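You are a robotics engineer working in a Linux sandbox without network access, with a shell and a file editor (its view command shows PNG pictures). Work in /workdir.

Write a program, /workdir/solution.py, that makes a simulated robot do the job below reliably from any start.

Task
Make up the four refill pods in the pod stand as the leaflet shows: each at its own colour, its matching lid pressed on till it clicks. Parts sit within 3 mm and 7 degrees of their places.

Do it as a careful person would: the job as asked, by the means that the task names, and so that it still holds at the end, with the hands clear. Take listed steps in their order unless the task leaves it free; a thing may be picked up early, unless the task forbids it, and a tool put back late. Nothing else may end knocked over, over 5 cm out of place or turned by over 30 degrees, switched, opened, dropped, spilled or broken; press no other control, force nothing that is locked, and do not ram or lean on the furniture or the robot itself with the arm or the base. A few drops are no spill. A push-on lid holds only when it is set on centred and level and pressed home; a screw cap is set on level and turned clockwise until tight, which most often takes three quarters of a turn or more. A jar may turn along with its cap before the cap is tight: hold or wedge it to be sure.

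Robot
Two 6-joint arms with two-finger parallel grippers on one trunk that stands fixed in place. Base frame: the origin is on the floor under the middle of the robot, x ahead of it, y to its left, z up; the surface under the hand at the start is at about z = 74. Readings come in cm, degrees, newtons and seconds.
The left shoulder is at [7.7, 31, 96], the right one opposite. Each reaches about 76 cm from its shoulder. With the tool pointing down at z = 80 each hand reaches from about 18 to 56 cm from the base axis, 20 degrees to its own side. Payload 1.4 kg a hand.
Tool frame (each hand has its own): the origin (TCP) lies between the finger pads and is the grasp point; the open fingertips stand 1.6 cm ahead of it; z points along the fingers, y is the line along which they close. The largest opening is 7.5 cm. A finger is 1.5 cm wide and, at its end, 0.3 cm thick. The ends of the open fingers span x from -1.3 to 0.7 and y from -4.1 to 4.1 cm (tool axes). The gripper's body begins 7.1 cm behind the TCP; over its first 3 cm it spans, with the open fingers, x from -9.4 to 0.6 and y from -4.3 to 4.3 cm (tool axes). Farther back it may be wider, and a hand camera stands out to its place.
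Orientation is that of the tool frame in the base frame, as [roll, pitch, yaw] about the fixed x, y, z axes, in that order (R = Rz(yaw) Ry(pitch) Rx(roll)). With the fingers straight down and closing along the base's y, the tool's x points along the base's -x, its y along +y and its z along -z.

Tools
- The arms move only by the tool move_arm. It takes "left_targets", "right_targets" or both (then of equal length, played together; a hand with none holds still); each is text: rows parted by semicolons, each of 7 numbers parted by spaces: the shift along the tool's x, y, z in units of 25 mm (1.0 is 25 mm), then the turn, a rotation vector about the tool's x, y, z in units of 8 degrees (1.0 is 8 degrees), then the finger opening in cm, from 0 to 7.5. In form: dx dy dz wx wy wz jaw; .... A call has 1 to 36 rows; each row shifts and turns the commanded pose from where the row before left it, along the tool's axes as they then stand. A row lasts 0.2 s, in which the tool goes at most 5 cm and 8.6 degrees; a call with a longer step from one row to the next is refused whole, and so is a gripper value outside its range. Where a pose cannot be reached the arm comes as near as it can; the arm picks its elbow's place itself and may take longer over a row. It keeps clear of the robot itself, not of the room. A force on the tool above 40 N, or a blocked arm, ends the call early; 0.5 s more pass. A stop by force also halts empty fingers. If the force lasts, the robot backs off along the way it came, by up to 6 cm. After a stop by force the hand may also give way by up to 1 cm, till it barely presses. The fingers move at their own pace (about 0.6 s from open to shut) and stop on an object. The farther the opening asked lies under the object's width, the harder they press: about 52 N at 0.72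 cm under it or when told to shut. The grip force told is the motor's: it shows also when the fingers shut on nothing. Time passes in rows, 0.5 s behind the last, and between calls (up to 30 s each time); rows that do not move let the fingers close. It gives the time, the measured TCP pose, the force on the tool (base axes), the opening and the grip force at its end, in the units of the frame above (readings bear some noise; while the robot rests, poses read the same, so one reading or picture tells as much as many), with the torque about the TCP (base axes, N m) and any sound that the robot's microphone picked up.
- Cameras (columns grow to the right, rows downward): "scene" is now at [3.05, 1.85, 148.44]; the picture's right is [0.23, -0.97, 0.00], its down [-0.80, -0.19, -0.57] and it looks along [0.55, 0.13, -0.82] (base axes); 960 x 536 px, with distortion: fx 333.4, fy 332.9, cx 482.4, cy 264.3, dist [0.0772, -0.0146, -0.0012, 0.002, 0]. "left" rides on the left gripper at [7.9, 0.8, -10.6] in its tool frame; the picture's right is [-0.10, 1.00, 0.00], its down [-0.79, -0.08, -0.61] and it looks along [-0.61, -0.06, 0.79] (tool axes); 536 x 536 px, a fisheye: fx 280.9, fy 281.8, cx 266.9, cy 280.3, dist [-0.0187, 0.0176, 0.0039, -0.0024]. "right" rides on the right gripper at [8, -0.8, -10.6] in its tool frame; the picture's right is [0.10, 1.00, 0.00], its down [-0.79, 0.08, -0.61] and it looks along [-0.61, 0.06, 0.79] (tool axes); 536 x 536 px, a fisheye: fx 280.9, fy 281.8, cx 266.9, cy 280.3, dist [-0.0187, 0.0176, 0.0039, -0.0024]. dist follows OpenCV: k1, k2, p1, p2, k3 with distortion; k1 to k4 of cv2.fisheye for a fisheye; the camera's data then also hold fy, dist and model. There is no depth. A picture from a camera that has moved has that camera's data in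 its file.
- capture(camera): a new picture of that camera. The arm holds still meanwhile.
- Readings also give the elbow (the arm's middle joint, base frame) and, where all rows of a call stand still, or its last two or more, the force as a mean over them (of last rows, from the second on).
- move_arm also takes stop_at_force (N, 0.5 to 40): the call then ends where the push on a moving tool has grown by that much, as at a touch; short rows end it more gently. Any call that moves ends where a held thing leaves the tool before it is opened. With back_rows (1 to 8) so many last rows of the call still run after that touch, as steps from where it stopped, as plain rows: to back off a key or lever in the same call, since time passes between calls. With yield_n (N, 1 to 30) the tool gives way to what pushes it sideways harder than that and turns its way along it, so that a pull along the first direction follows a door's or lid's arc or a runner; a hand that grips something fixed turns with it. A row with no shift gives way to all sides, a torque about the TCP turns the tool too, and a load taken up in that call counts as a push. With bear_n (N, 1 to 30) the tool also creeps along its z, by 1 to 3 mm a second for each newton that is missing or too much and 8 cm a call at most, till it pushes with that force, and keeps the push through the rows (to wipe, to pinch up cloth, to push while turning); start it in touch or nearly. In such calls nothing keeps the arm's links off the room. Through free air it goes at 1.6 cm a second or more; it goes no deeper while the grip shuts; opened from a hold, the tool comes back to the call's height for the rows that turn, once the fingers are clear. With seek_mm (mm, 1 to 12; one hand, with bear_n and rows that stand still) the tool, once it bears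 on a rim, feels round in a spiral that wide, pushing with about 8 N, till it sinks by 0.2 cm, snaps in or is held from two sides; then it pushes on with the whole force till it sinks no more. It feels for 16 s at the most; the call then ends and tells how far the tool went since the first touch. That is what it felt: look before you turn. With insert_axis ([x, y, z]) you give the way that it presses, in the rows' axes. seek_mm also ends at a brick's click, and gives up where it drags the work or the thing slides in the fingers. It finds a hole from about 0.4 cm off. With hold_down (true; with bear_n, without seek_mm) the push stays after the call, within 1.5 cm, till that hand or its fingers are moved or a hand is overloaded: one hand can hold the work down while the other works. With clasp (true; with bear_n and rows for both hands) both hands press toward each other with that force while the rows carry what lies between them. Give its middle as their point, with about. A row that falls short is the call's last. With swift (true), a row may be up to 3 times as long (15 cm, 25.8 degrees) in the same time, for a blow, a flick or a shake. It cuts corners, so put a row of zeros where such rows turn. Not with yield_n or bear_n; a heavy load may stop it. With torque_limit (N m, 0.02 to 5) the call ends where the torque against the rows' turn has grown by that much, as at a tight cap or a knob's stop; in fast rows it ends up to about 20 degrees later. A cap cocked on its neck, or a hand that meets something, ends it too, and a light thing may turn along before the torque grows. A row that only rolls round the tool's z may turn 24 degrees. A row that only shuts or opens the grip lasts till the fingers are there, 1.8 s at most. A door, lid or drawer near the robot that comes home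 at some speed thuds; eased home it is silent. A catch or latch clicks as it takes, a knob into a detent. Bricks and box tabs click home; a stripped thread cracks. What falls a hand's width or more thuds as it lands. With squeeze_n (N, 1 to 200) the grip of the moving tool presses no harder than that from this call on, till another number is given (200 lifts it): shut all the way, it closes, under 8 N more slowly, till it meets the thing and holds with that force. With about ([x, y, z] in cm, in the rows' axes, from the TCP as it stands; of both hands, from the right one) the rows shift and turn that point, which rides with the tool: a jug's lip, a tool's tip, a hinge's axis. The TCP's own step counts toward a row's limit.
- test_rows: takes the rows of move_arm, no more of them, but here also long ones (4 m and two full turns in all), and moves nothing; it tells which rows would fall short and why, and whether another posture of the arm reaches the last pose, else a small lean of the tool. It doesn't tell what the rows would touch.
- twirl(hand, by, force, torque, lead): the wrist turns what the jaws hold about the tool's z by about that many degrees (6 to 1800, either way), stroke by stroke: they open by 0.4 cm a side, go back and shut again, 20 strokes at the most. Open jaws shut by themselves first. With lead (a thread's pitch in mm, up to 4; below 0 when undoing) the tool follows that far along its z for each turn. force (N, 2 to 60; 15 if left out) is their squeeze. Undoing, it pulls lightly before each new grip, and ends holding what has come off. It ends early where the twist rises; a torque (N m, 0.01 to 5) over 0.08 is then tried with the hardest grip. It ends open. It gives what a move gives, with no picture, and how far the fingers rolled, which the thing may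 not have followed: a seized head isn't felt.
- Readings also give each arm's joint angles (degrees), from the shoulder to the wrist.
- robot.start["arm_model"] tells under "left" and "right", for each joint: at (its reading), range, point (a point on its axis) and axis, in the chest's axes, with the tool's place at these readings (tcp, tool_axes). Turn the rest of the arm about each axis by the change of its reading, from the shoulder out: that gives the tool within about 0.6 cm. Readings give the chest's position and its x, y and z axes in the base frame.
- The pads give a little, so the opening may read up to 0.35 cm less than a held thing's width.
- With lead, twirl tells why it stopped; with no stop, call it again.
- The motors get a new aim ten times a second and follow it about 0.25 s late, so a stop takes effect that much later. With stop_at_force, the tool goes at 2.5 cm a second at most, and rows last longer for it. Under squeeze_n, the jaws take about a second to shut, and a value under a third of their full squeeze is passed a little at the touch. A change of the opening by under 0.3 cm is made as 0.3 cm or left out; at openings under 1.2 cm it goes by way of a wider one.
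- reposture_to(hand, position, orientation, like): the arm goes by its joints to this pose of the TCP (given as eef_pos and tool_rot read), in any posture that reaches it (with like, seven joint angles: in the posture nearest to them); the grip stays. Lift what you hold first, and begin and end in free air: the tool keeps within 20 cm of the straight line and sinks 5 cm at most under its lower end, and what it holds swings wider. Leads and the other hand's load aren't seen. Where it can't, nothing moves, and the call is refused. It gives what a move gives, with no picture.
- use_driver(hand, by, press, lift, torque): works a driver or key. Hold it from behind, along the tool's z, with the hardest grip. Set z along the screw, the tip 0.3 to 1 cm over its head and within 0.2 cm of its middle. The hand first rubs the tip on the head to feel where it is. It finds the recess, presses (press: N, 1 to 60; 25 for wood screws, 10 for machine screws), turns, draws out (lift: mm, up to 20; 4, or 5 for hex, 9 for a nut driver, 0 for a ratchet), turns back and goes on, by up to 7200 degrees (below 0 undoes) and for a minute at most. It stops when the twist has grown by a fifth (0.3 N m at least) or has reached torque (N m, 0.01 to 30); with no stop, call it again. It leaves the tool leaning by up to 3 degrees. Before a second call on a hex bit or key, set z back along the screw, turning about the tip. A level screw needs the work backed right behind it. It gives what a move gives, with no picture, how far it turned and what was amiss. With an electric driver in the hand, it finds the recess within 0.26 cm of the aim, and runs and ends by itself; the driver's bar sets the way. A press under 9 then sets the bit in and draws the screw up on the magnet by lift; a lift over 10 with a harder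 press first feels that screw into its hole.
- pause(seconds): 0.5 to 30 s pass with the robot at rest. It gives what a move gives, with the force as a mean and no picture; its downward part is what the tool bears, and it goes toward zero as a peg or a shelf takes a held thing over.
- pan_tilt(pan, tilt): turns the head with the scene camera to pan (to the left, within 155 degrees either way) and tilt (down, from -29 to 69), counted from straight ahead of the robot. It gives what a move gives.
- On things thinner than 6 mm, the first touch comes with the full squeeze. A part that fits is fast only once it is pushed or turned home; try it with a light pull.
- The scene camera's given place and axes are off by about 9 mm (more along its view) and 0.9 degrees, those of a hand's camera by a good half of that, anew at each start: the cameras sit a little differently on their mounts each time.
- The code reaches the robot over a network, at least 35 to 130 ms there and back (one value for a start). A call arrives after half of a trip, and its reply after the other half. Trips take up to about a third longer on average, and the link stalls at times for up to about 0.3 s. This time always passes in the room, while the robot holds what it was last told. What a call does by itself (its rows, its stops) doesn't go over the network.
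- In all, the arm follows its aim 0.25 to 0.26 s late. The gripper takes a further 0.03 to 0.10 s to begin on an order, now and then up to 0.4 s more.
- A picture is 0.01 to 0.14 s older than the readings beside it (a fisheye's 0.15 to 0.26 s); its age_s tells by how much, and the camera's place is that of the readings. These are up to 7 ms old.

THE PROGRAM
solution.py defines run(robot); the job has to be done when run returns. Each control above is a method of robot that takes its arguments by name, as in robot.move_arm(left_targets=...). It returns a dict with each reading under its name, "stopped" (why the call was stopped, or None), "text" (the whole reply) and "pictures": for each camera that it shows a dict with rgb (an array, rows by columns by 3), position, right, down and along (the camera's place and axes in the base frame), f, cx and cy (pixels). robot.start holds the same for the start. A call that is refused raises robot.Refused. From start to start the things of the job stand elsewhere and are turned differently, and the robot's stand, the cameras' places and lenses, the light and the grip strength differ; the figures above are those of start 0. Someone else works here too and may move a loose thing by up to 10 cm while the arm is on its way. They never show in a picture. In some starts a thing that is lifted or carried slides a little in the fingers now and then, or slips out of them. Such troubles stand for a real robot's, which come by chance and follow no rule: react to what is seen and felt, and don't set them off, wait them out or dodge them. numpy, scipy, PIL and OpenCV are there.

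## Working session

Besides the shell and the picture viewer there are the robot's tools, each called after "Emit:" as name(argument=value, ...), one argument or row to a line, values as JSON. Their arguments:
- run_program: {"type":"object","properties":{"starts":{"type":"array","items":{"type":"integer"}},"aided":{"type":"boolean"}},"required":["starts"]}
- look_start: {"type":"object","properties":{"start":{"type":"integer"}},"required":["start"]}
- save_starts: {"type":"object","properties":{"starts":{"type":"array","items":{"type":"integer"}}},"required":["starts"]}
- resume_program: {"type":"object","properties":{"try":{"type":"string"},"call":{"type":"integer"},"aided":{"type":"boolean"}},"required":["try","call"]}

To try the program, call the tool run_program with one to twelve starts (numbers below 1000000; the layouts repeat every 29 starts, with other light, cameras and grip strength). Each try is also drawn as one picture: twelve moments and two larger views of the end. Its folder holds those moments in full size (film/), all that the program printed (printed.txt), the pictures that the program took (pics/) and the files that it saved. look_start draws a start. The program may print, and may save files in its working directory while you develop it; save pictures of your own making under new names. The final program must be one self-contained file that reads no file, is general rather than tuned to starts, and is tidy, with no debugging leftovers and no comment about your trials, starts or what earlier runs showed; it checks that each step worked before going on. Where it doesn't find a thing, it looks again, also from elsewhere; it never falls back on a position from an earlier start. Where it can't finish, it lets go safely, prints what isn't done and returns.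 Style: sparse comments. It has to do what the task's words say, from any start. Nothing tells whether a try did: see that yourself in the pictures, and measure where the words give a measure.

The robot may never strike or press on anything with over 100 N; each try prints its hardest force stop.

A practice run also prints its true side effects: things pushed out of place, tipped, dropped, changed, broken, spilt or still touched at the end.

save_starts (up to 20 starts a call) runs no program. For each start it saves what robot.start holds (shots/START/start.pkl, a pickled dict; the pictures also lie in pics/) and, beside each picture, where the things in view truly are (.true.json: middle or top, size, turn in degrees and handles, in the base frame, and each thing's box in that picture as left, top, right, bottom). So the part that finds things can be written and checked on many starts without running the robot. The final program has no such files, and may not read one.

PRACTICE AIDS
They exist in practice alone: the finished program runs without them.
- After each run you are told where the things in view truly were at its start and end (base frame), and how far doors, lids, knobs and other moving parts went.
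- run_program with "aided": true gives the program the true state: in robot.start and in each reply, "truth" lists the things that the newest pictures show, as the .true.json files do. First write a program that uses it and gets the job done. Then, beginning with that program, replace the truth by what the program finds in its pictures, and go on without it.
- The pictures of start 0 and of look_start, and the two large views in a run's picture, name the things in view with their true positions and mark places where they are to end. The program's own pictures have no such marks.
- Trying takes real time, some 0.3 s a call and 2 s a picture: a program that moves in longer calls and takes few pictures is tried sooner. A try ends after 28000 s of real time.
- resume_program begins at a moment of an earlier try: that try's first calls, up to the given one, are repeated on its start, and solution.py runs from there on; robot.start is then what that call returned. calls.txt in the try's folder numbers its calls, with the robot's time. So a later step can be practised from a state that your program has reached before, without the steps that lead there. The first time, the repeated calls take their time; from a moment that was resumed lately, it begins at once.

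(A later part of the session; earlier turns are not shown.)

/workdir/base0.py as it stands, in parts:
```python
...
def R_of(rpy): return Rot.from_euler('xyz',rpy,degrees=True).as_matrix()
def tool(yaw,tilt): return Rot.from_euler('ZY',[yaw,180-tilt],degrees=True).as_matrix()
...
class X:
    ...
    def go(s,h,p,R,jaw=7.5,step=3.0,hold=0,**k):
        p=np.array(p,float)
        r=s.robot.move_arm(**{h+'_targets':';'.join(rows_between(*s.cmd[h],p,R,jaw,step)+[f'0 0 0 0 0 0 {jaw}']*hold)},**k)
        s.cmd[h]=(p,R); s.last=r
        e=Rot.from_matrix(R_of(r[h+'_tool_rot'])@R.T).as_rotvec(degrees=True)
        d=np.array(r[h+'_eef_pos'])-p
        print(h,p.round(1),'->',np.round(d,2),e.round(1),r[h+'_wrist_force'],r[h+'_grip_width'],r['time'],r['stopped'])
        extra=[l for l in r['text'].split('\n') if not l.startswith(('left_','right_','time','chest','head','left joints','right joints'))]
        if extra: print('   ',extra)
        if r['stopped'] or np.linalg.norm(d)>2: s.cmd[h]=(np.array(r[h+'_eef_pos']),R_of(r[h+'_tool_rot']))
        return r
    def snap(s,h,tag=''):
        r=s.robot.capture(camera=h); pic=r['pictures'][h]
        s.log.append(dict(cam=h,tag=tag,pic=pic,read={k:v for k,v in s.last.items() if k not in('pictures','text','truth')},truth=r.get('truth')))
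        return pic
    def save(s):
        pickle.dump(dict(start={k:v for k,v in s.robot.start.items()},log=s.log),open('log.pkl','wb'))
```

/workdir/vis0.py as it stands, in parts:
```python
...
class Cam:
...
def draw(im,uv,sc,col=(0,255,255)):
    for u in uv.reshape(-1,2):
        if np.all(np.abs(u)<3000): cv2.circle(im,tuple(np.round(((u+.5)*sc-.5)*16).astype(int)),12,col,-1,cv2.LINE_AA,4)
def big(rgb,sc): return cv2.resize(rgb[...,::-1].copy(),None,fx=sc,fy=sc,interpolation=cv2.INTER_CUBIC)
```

View /workdir/tmp/a.png

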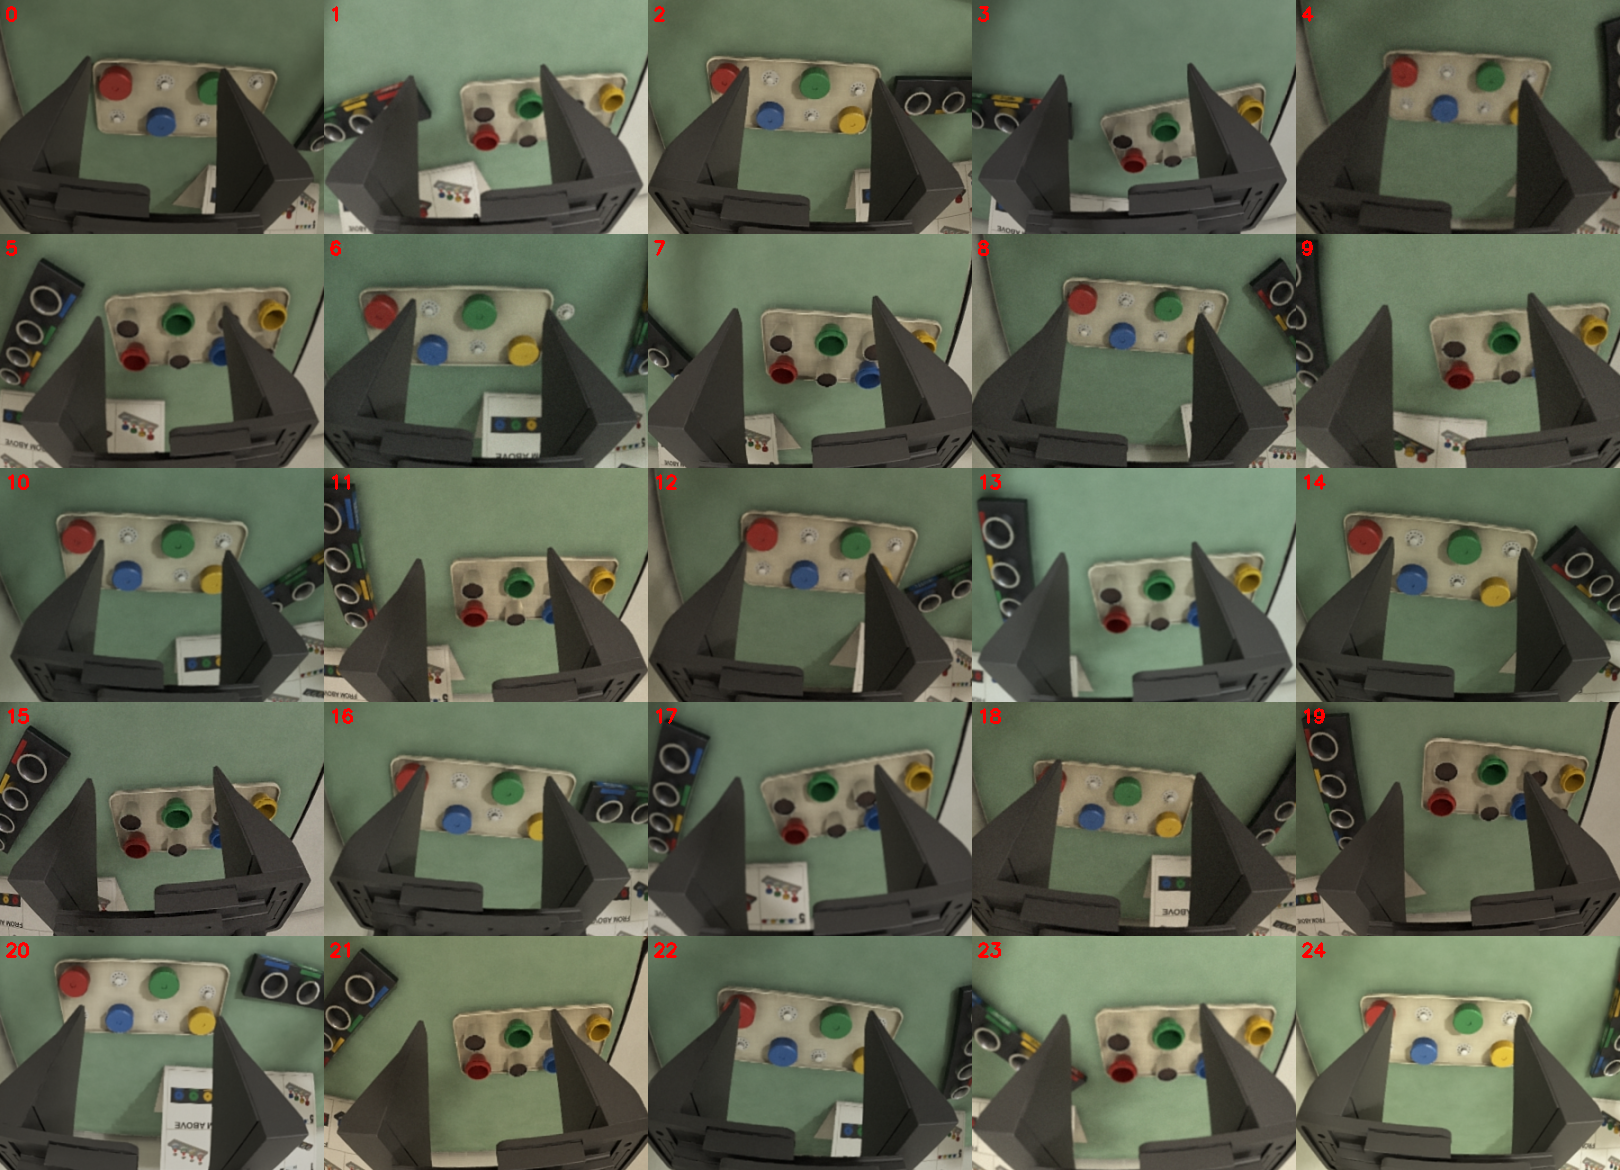

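```bash
cd /workdir; python3 - <<'E'
from vis0 import *
L=pickle.load(open('runs/005_start1/log.pkl','rb'))['log']
ims=[]
for i in (0,2,24,26,28,38):
    im=big(L[i]['pic']['rgb'][225:465,80:460],2)
    im=(255*(im/255.)**.6).astype(np.uint8)
    for x in range(100,460,50): cv2.line(im,((x-80)*2,0),((x-80)*2,8),(0,0,255)); cv2.putText(im,str(x),((x-80)*2-12,22),0,.4,(0,0,255))
    for y in range(250,465,50): cv2.line(im,(0,(y-225)*2),(8,(y-225)*2),(0,0,255)); cv2.putText(im,str(y),(10,(y-225)*2+4),0,.4,(0,0,255))
    ims.append(im)
cv2.imwrite('tmp/a.png',np.vstack([np.hstack([ims[i],ims[i+3]]) for i in range(3)]))
E
```

```text
(no output)
```

View /workdir/tmp/a.png

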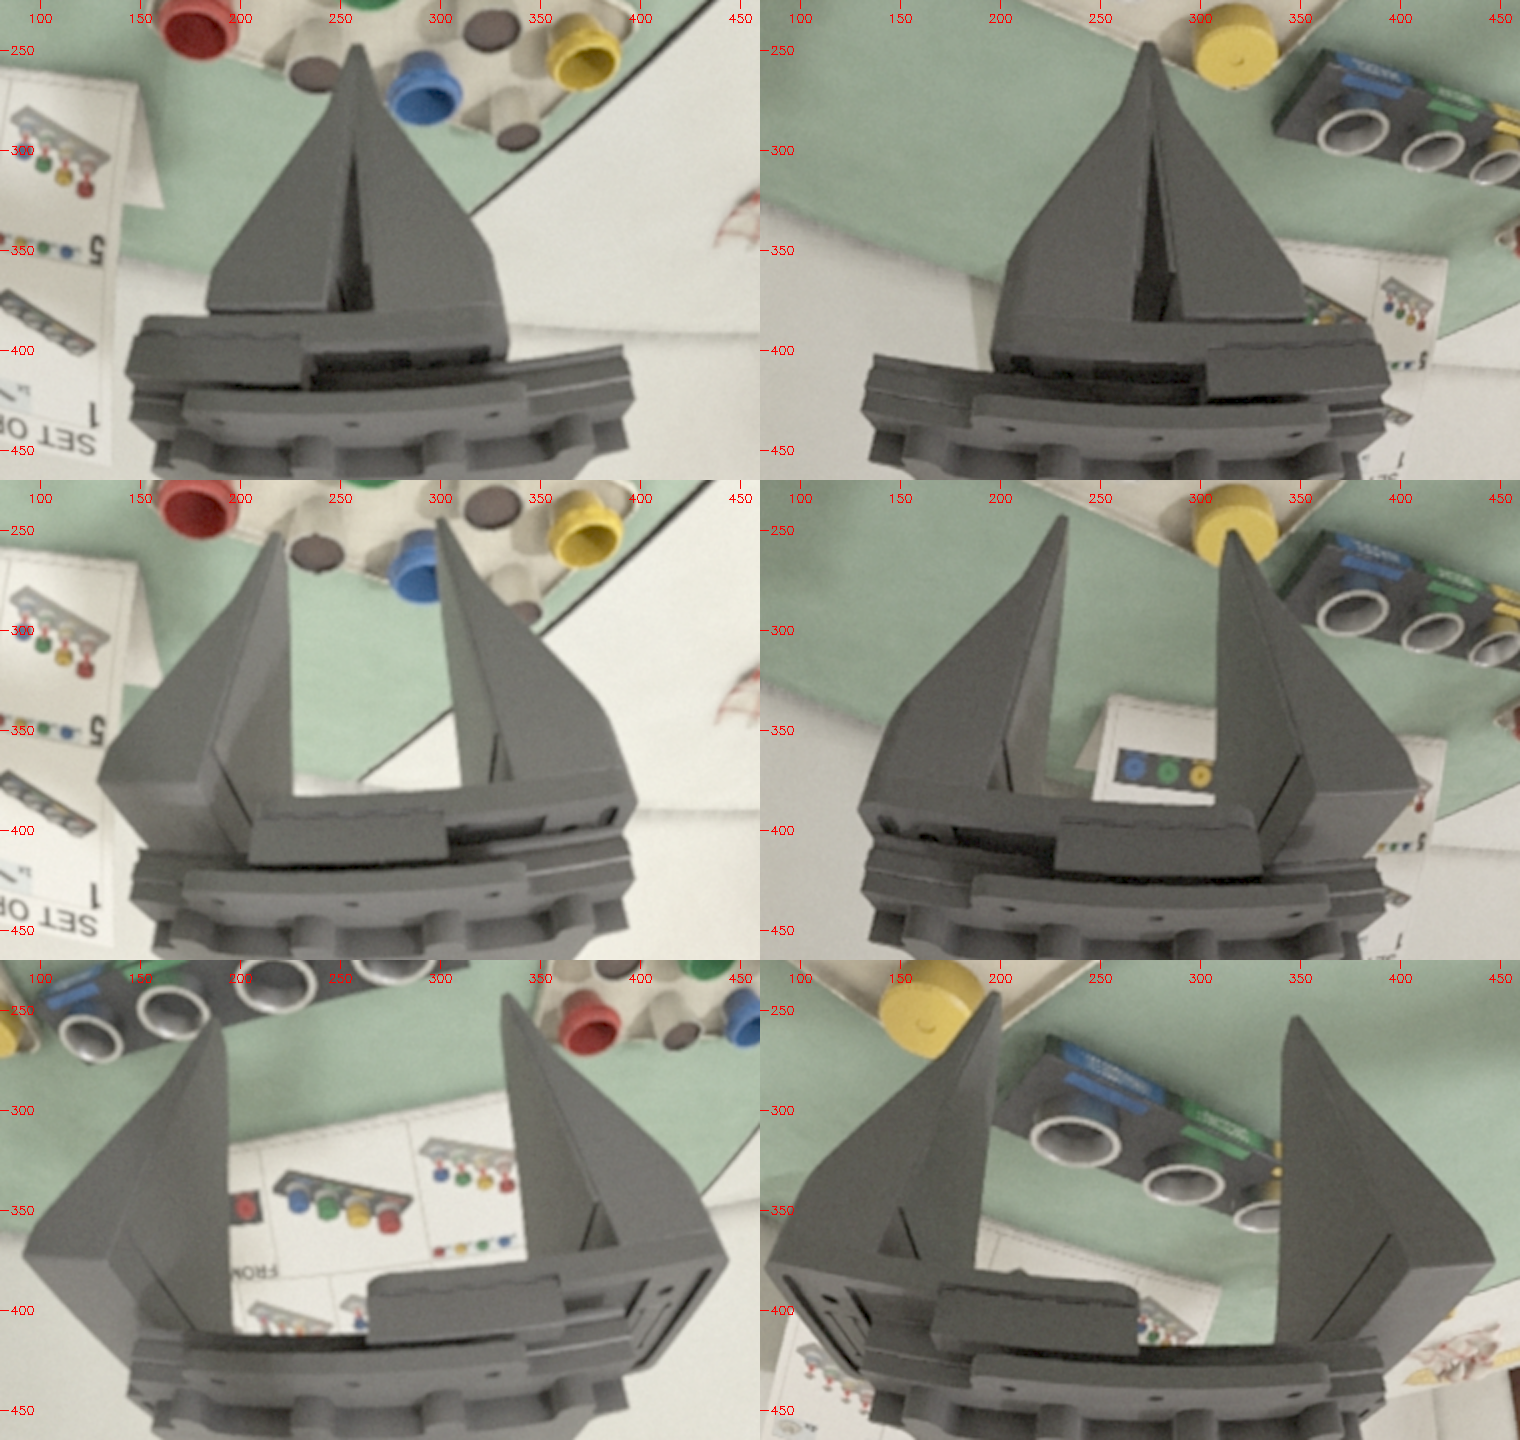

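```bash
cd /workdir; sed -i "s/^        print(h,p.round(1)/        log(h,p.round(1)/; s/if extra: print/if extra: log/" base0.py; cat >> base0.py <<'E'
def log(*a):
    with open('debug.txt','a') as f: print(*a,file=f)
E
cat base0.py > solution.py; cat >> solution.py <<'E'
def run(robot):
    x=X(robot)
    x.go('right',[30,-16,96],tool(45,20)); x.go('right',[32,-13,96],tool(75,50),hold=1)
    x.go('left',[33,20,95],tool(0,0),3); x.go('left',[36,1,93],tool(0,0),0,hold=2); x.snap('right'); x.snap('scene')
    x.go('left',[36,1,93],tool(0,0),4,hold=2); x.snap('right')
    x.go('left',[33,3,93],tool(-70,0),4,hold=2); x.snap('right')
    x.go('left',[33,25,95],tool(0,10))
    x.go('left',[40,47,88],tool(25,30))
    x.go('left',[42,50,83],tool(25,45),hold=1);x.snap('left')
    x.go('left',[49,52,83],tool(25,45),hold=1);x.snap('left')
    x.go('left',[49,47,83],tool(25,45),hold=1);x.snap('left')
    x.go('left',[40,47,90],tool(25,30))
    x.go('left',[44,20,90],tool(-14,30))
    x.go('left',[45,21,83],tool(-14,45),hold=1);x.snap('left')
    x.go('left',[44,20,90],tool(-14,30))
    x.go('right',[35,-13,92],tool(25,30))
    x.go('right',[41,-6,82],tool(25,45),hold=1);x.snap('right')
    x.go('right',[46,-3,82],tool(25,45),hold=1);x.snap('right'); x.snap('scene')
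    x.save()
E
```

```text
(no output)
```

Emit:
run_program(
  starts=[1],
  aided=true,
)

```text
start 1: the program ran to its end; ended at 34 s after 29 calls; force stops 0; side effects: none; picture: runs/006_start1/film.png
truly, at the start (base frame, cm): pod stand middle [48.7, 20.0, 75.8], turned -76.0 degrees; pod cup middle [54.0, 45.7, 76.1], turned 0.0 degrees; coffee basket middle [46.3, 60.9, 76.3], turned 0.0 degrees; spreader disc middle [43.5, -2.1, 75.0], turned 0.0 degrees; pod cup middle [46.3, 68.5, 76.1], turned 0.0 degrees; coffee basket middle [46.4, 45.7, 76.3], turned 0.0 degrees; spreader disc middle [43.5, -17.3, 75.0], turned 0.0 degrees; pod cup middle [46.4, 53.3, 76.1], turned 0.0 degrees; coffee basket middle [53.9, 68.5, 76.3], turned 0.0 degrees; spreader disc middle [51.1, -9.7, 75.0], turned 0.0 degrees; pod cup middle [53.9, 60.9, 76.1], turned 0.0 degrees; coffee basket middle [54.0, 53.3, 76.3], turned 0.0 degrees; spreader disc middle [51.1, -24.9, 75.0], turned 0.0 degrees; pod lid middle [43.5, -24.9, 75.6], turned 0.0 degrees; pod lid middle [51.1, -2.1, 75.6], turned 0.0 degrees; pod lid middle [43.5, -9.7, 75.6], turned 0.0 degrees
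truly, at the end (base frame, cm): pod stand middle [48.7, 20.0, 75.8], turned -76.0 degrees; pod cup middle [54.0, 45.7, 76.1], turned 0.0 degrees; coffee basket middle [46.3, 60.9, 76.3], turned 0.0 degrees; spreader disc middle [43.5, -2.1, 75.0], turned 0.0 degrees; pod cup middle [46.3, 68.5, 76.1], turned 0.0 degrees; coffee basket middle [46.4, 45.7, 76.3], turned 0.0 degrees; spreader disc middle [43.5, -17.3, 75.0], turned 0.0 degrees; pod cup middle [46.4, 53.3, 76.1], turned 0.0 degrees; coffee basket middle [53.9, 68.5, 76.3], turned 0.0 degrees; spreader disc middle [51.1, -9.7, 75.0], turned 0.0 degrees; pod cup middle [53.9, 60.9, 76.1], turned 0.0 degrees; coffee basket middle [54.0, 53.3, 76.3], turned 0.0 degrees; spreader disc middle [51.1, -24.9, 75.0], turned 0.0 degrees; pod lid middle [43.5, -24.9, 75.6], turned 0.0 degrees; pod lid middle [51.1, -2.1, 75.6], turned 0.0 degrees; pod lid middle [43.5, -9.7, 75.6], turned 0.0 degrees
```

```bash
cd /workdir; grep -A1 -B1 "\['" runs/006_start1/debug.txt | cut -c1-250; python3 - <<'E'
from vis0 import *
L=pickle.load(open('runs/006_start1/log.pkl','rb'))['log']
print([e['cam'] for e in L])
ims=[big(L[i]['pic']['rgb'][0:330,60:480],1.3) for i in (0,2,3,4,7,8)]
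ims=[(255*(im/255.)**.75).astype(np.uint8) for im in ims]
cv2.imwrite('tmp/a.png',np.vstack([np.hstack(ims[i:i+3]) for i in (0,3)]))
E
```

```text
['right', 'scene', 'right', 'right', 'left', 'left', 'left', 'left', 'right', 'right', 'scene']
```

View /workdir/tmp/a.png

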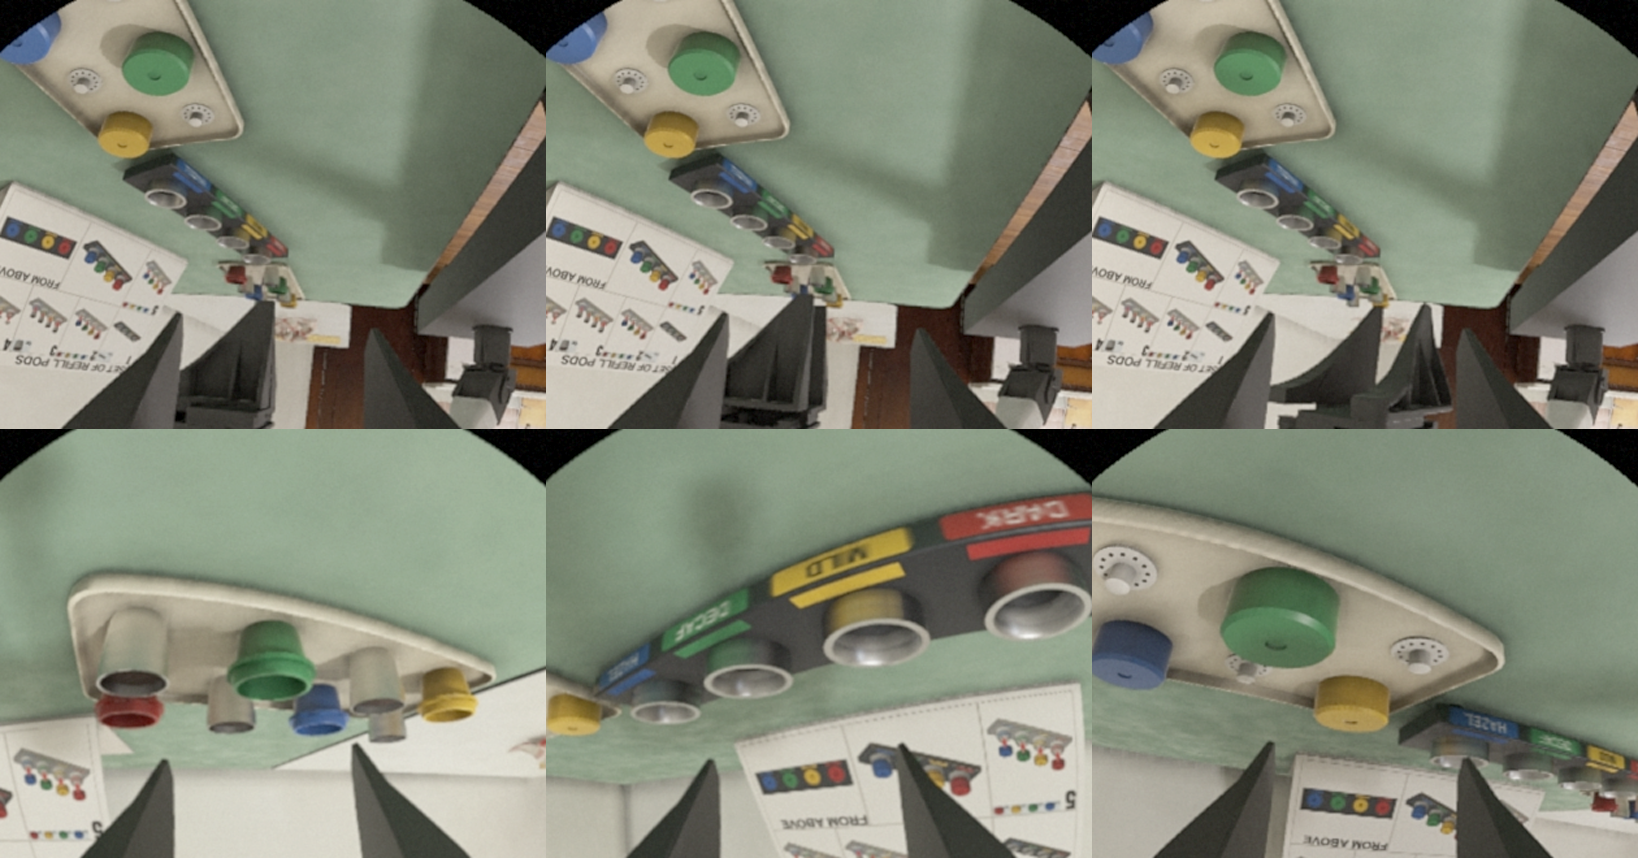

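```bash
cd /workdir; python3 - <<'E'
from vis0 import *
L=pickle.load(open('runs/006_start1/log.pkl','rb'))['log']
def cr(i,x,y,h=45,s=5.5): 
    im=big(L[i]['pic']['rgb'][y-h:y+h,x-h:x+h],s)[::-1,::-1]; return (255*(im/255.)**.75).astype(np.uint8)
ims=[cr(0,250,265),cr(4,268,178),cr(4,162,172),cr(7,315,155),cr(8,208,148),cr(8,312,175)]
cv2.imwrite('tmp/a.png',np.vstack([np.hstack(ims[i:i+3]) for i in (0,3)]))
E
```

```text
(no output)
```

View /workdir/tmp/a.png

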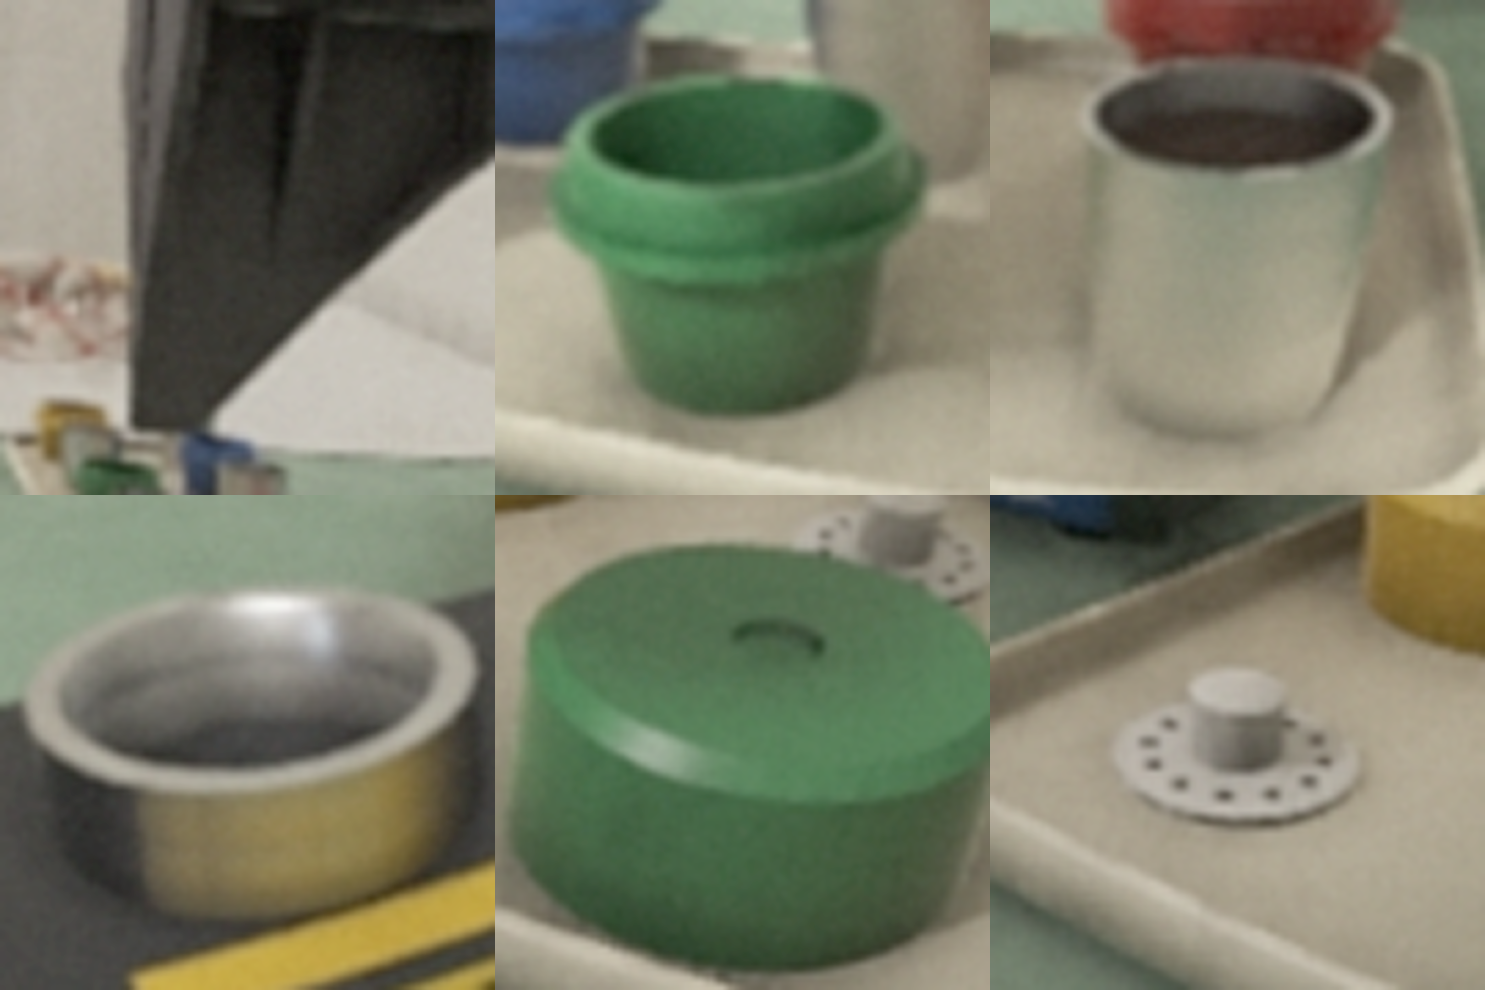

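```bash
cd /workdir; cat > tmp/col.py <<'E'
import cv2,json,numpy as np
np.set_printoptions(suppress=True,precision=2,linewidth=150)
from collections import defaultdict
D=defaultdict(list)
for s in range(29):
  for h in('left','right'):
    im=cv2.imread(f'shots/{s}/pics/000_{h}.png')[...,::-1].astype(float)
    px=im[100:330:3,60:480:3].reshape(-1,3); L=np.log(px+2); g=L[:,1]-(L[:,0]+L[:,2])/2
    tab=np.median(px[(g>np.percentile(g,50))],0); grey=np.median(im[490:530,240:300].reshape(-1,3),0)
    D['table'].append((tab,tab,grey)); D['grey'].append((grey,tab,grey))
    for t in json.load(open(f'shots/{s}/pics/000_{h}.true.json'))['things']:
        if 'box' not in t or t['name']=='pod stand': continue
        l,tp,r,b=t['box']; 
        if r-l<18 or not 120<(l+r)/2<440: continue
        x,y=(l+r)//2,(tp+b)//2+(5 if t['name']=='coffee basket' else 0); c=np.median(im[y-2:y+3,x-2:x+3].reshape(-1,3),0)
        k=t['name']
        if k in('pod cup','pod lid'):
            if c.max()/(c.min()+1)<1.5: continue
            k+=' '+('yellow' if c[0]>c[1]>c[0]*.55 and c[2]<c[1]*.7 else 'rgb'[c.argmax()])
        D[k].append((c,tab,grey))
for k,v in sorted(D.items()):
    c,t,g=map(np.array,zip(*v))
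    def f(a): L=np.log(a); return np.stack([L[:,0]-L[:,1],L[:,2]-L[:,1],L.mean(1)],1)
    a=f((c+2)/t); b=f((c+2)/g)
    print(f'{k:16}',len(v),np.median(c,0),'|table',np.percentile(a,10,0),np.percentile(a,90,0),'|grey',np.percentile(b,10,0),np.percentile(b,90,0))
E
python3 tmp/col.py
```

```text
coffee basket    87 [53. 43. 36.] |table [ 0.21  0.04 -1.06] [ 0.37  0.12 -0.69] |grey [ 0.02 -0.09 -0.36] [ 0.18 -0.02  0.09]
grey             58 [59. 57. 51.] |table [ 0.18  0.12 -0.81] [ 0.21  0.19 -0.37] |grey [-0.    0.    0.03] [0.   0.01 0.04]
pod cup b        10 [16.  33.5 62. ] |table [-0.67  0.7  -1.29] [-0.31  0.84 -0.64] |grey [-0.88  0.6  -0.49] [-0.52  0.71  0.23]
pod cup g        29 [15. 40. 19.] |table [-0.83 -0.51 -1.66] [-0.63 -0.39 -1.3 ] |grey [-1.04 -0.66 -0.96] [-0.84 -0.51 -0.5 ]
pod cup r        29 [59. 12.  9.] |table [ 1.27 -0.11 -1.95] [ 1.9   0.09 -1.07] |grey [ 1.06 -0.26 -1.28] [ 1.7  -0.05 -0.35]
pod cup yellow   29 [68. 46.  4.] |table [ 0.45 -2.37 -1.73] [ 0.55 -1.41 -0.97] |grey [ 0.25 -2.52 -1.23] [ 0.35 -1.52 -0.26]
pod lid g        28 [ 60. 104.  61.] |table [-0.4  -0.27 -0.27] [-0.36 -0.23 -0.14] |grey [-0.6  -0.44  0.2 ] [-0.56 -0.4   0.33]
pod lid r        25 [123.  46.  38.] |table [ 0.82  0.05 -0.44] [ 1.19  0.09 -0.32] |grey [ 0.62 -0.11  0.  ] [ 0.99 -0.07  0.18]
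pod lid yellow   20 [180.  142.5  46.5] |table [ 0.33 -0.83  0.12] [ 0.38 -0.78  0.23] |grey [ 0.14 -1.    0.56] [ 0.18 -0.94  0.72]
spreader disc    88 [143.  137.5 122. ] |table [0.18 0.11 0.16] [0.21 0.18 0.54] |grey [-0.02 -0.04  0.65] [0.01 0.   1.06]
table            58 [100.  116.5  88. ] |table [0.   0.   0.02] [0.   0.01 0.02] |grey [-0.21 -0.18  0.43] [-0.18 -0.11  0.88]
```

```bash
cd /workdir; cat > tmp/fing.py <<'E'
import sys; sys.path.insert(0,'.')
from vis0 import *
from base0 import R_of
from scipy.optimize import least_squares
np.set_printoptions(suppress=True,precision=3,linewidth=150)
sets=[]
for s in range(29):
    st=pickle.load(open(f'shots/{s}/start.pkl','rb'))
    for h in('left','right'):
        c=Cam(st['pictures'][h]); Rt=R_of(st[h+'_tool_rot']); c.p=Rt.T@(c.p-st[h+'_eef_pos']); c.R=Rt.T@c.R
        sets.append(dict(s=s,h=h,c=c,ims=[(7.5,c.rgb)]))
for h in('left','right'): print(h,np.mean([S['c'].p for S in sets if S['h']==h],0),np.mean([S['c'].R for S in sets if S['h']==h],0).T.ravel())
for s,idx in((1,{'left':[0,1,2,3],'right':[26,27,28,29]}),(7,{'left':[0,1,2,3],'right':[24,25,26,27]})):
    L=pickle.load(open(f'runs/005_start{s}/log.pkl','rb'))['log']
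    for S in sets:
        if S['s']==s: S['ims']+=[(L[i]['read'][S['h']+'_grip_width'],L[i]['pic']['rgb']) for i in idx[S['h']]]
g0=np.array([.6,.25,.75,0,3.0,-3.5,-.5,-5.,0.,.6,.6])
def model(g,w):
    xn,t0,t1,z1,t2,z2,xf,xb,tb,x1,x2=g
    V=np.array([[xb,tb,-3.5],[xf,0,1.6],[xn,0,1.6],[xn,t0,1.6],[x1,t1,z1],[x2,t2,z2]])
    segs=[(0,1,np.linspace(.15,.92,10)),(2,3,np.array([.4,.6])),(3,4,np.linspace(.2,.85,6)),(4,5,np.linspace(.1,.85,8))]
    if w<3: segs=segs[1:]
    P=[];T=[];sg=[]
    for s in(-1,1):
        for a,b,f in segs:
            A,B=[(V[k]+[0,w/2,0])*[1,s,1] for k in(a,b)]
            P.append(A+f[:,None]*(B-A));T.append(np.tile((B-A)*s,(len(f),1)))
    return np.vstack(P),np.vstack(T)
def proj(S,m,P): return S['c'].proj((P-m[:3])@Rot.from_rotvec(np.radians(m[3:])).as_matrix())
def nrm(S,m,P,T):
    uv=proj(S,m,P);t=proj(S,m,P+T*.001)-uv;n=np.stack([t[:,1],-t[:,0]],-1);return uv,n/np.linalg.norm(n,axis=1)[:,None]
def meas(S,m,g,w):
    out=[]
    for (jaw,_),im in zip(S['ims'],S['g']):
        uv,n=nrm(S,m,*model(g,jaw)); s=np.arange(-w-1,w+1.01,.5); U=uv[:,None]+s[None,:,None]*n[:,None]
        v=map_coordinates(im,[U[...,1],U[...,0]],order=1);d=v[:,2:]-v[:,:-2];k=np.argmax(d[:,1:-1],1)+1;i=np.arange(len(k));a,b,e=d[i,k-1],d[i,k],d[i,k+1]
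        out.append((jaw,uv+(s[k+1]+.25*(a-e)/np.minimum(a-2*b+e,-1e-6))[:,None]*n,n,(b>5)&(b>=a)&(b>=e)))
    return out
def res(S,m,g,M): return np.concatenate([((proj(S,m,model(g,j)[0])-q)*n).sum(1)[ok]/.3 for j,q,n,ok in M])
sig=np.array([.3,.3,.3,.35,.35,.35])
for S in sets:
    S['g']=[cv2.GaussianBlur(im.astype(np.float32).mean(2),(0,0),.6) for _,im in S['ims']]
    im=cv2.GaussianBlur(S['g'][0],(0,0),2.5); gx=cv2.Sobel(im,5,1,0);gy=cv2.Sobel(im,5,0,1); uv,n=nrm(S,np.zeros(6),*model(g0,7.5)); best=(-1e9,0)
    P=model(g0,7.5)[0]; gr=np.arange(-1,1.01,.1); ms=np.stack(np.meshgrid(gr,gr,gr),-1).reshape(-1,3)
    u=np.round(S['c'].proj(P[None]-ms[:,None])).astype(int); sc=np.tanh((gx[u[...,1],u[...,0]]*n[:,0]+gy[u[...,1],u[...,0]]*n[:,1])/40).sum(1)
    S['m']=np.r_[ms[sc.argmax()],0,0,0]
g=g0.copy()
for w in(8,5,3,2,2,2):
    Ms=[meas(S,S['m'],g,w) for S in sets]
    for it in range(5):
        H=np.diag(1/np.array([1,1,1,1,1,.1,1,3,1,.3,.3])**2);b=H@(g-g0);keep=[]
        for S,M in zip(sets,Ms):
            m=S['m'];r=res(S,m,g,M);Jm=np.stack([(res(S,m+1e-4*e,g,M)-r)/1e-4 for e in np.eye(6)],1);Jg=np.stack([(res(S,m,g+1e-4*e,M)-r)/1e-4 for e in np.eye(len(g))],1)
            W=1/(1+(r/w)**2);A=(Jm.T*W)@Jm+np.diag(1/sig**2);B=(Jm.T*W)@Jg;a=(Jm.T*W)@r+m/sig**2
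            H+=(Jg.T*W)@Jg-B.T@np.linalg.solve(A,B);b+=(Jg.T*W)@r-B.T@np.linalg.solve(A,a);keep.append((A,B,a));S['r']=np.median(np.abs(r))*.3
        dg=-np.linalg.solve(H,b);g+=dg
        for S,(A,B,a) in zip(sets,keep): S['m']=S['m']-np.linalg.solve(A,a+B@dg)
    print(g,np.median([S['r'] for S in sets]),np.max([S['r'] for S in sets]))
m=np.array([S['m'] for S in sets]);print(m.mean(0),m.std(0),np.abs(m).max(0));print(m[[2,3,14,15]])
S=sets[2];ims=[]
for jaw,rgb in S['ims'][:1]+S['ims'][3:4]:
    im=big(rgb,3);draw(im,proj(S,S['m'],model(g,jaw)[0]),3);ims.append(im[690:1100,300:1300])
cv2.imwrite('tmp/a.png',np.vstack(ims))
E
python3 tmp/fing.py
```

```text
left [  7.948   0.78  -10.654] [-0.098  0.995  0.    -0.787 -0.077 -0.612 -0.609 -0.06   0.791]
right [  7.951  -0.785 -10.585] [ 0.097  0.995 -0.    -0.787  0.077 -0.612 -0.609  0.06   0.791]
[ 0.75   0.156  0.732 -0.841  3.741 -6.886 -1.084 -5.113  0.166  0.692  1.087] 0.2875488433271395 0.6880900857825625
[ 0.634  0.242  0.755 -1.584  1.483 -3.617 -0.9   -4.879  0.15   0.714  1.171] 0.1912914482559605 0.6510823558550912
[ 0.598  0.258  0.7   -1.434  1.401 -3.191 -0.818 -4.86   0.154  0.728  0.754] 0.12848907139658097 0.3466831777803148
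[ 0.571  0.277  0.666 -1.256  1.471 -3.467 -0.778 -4.86   0.159  0.712  0.82 ] 0.11967694031523554 0.2958741882306527
[ 0.577  0.274  0.691 -1.198  1.5   -3.499 -0.776 -4.89   0.163  0.674  0.812] 0.11504675455050034 0.2764035977723131
[ 0.576  0.275  0.701 -1.179  1.55  -3.504 -0.773 -4.927  0.172  0.657  0.769] 0.10951878333397361 0.2633539794059898
[-0.003  0.026  0.055 -0.066  0.001 -0.019] [0.459 0.287 0.426 0.377 0.283 0.239] [1.186 0.888 1.046 0.954 0.785 0.567]
[[ 0.019  0.397 -0.157 -0.677  0.14  -0.373]
 [-0.261 -0.226  0.039  0.51   0.023  0.567]
 [-0.509  0.127  0.467 -0.684 -0.31  -0.05 ]
 [-0.352  0.223  0.68   0.102  0.424 -0.409]]
```

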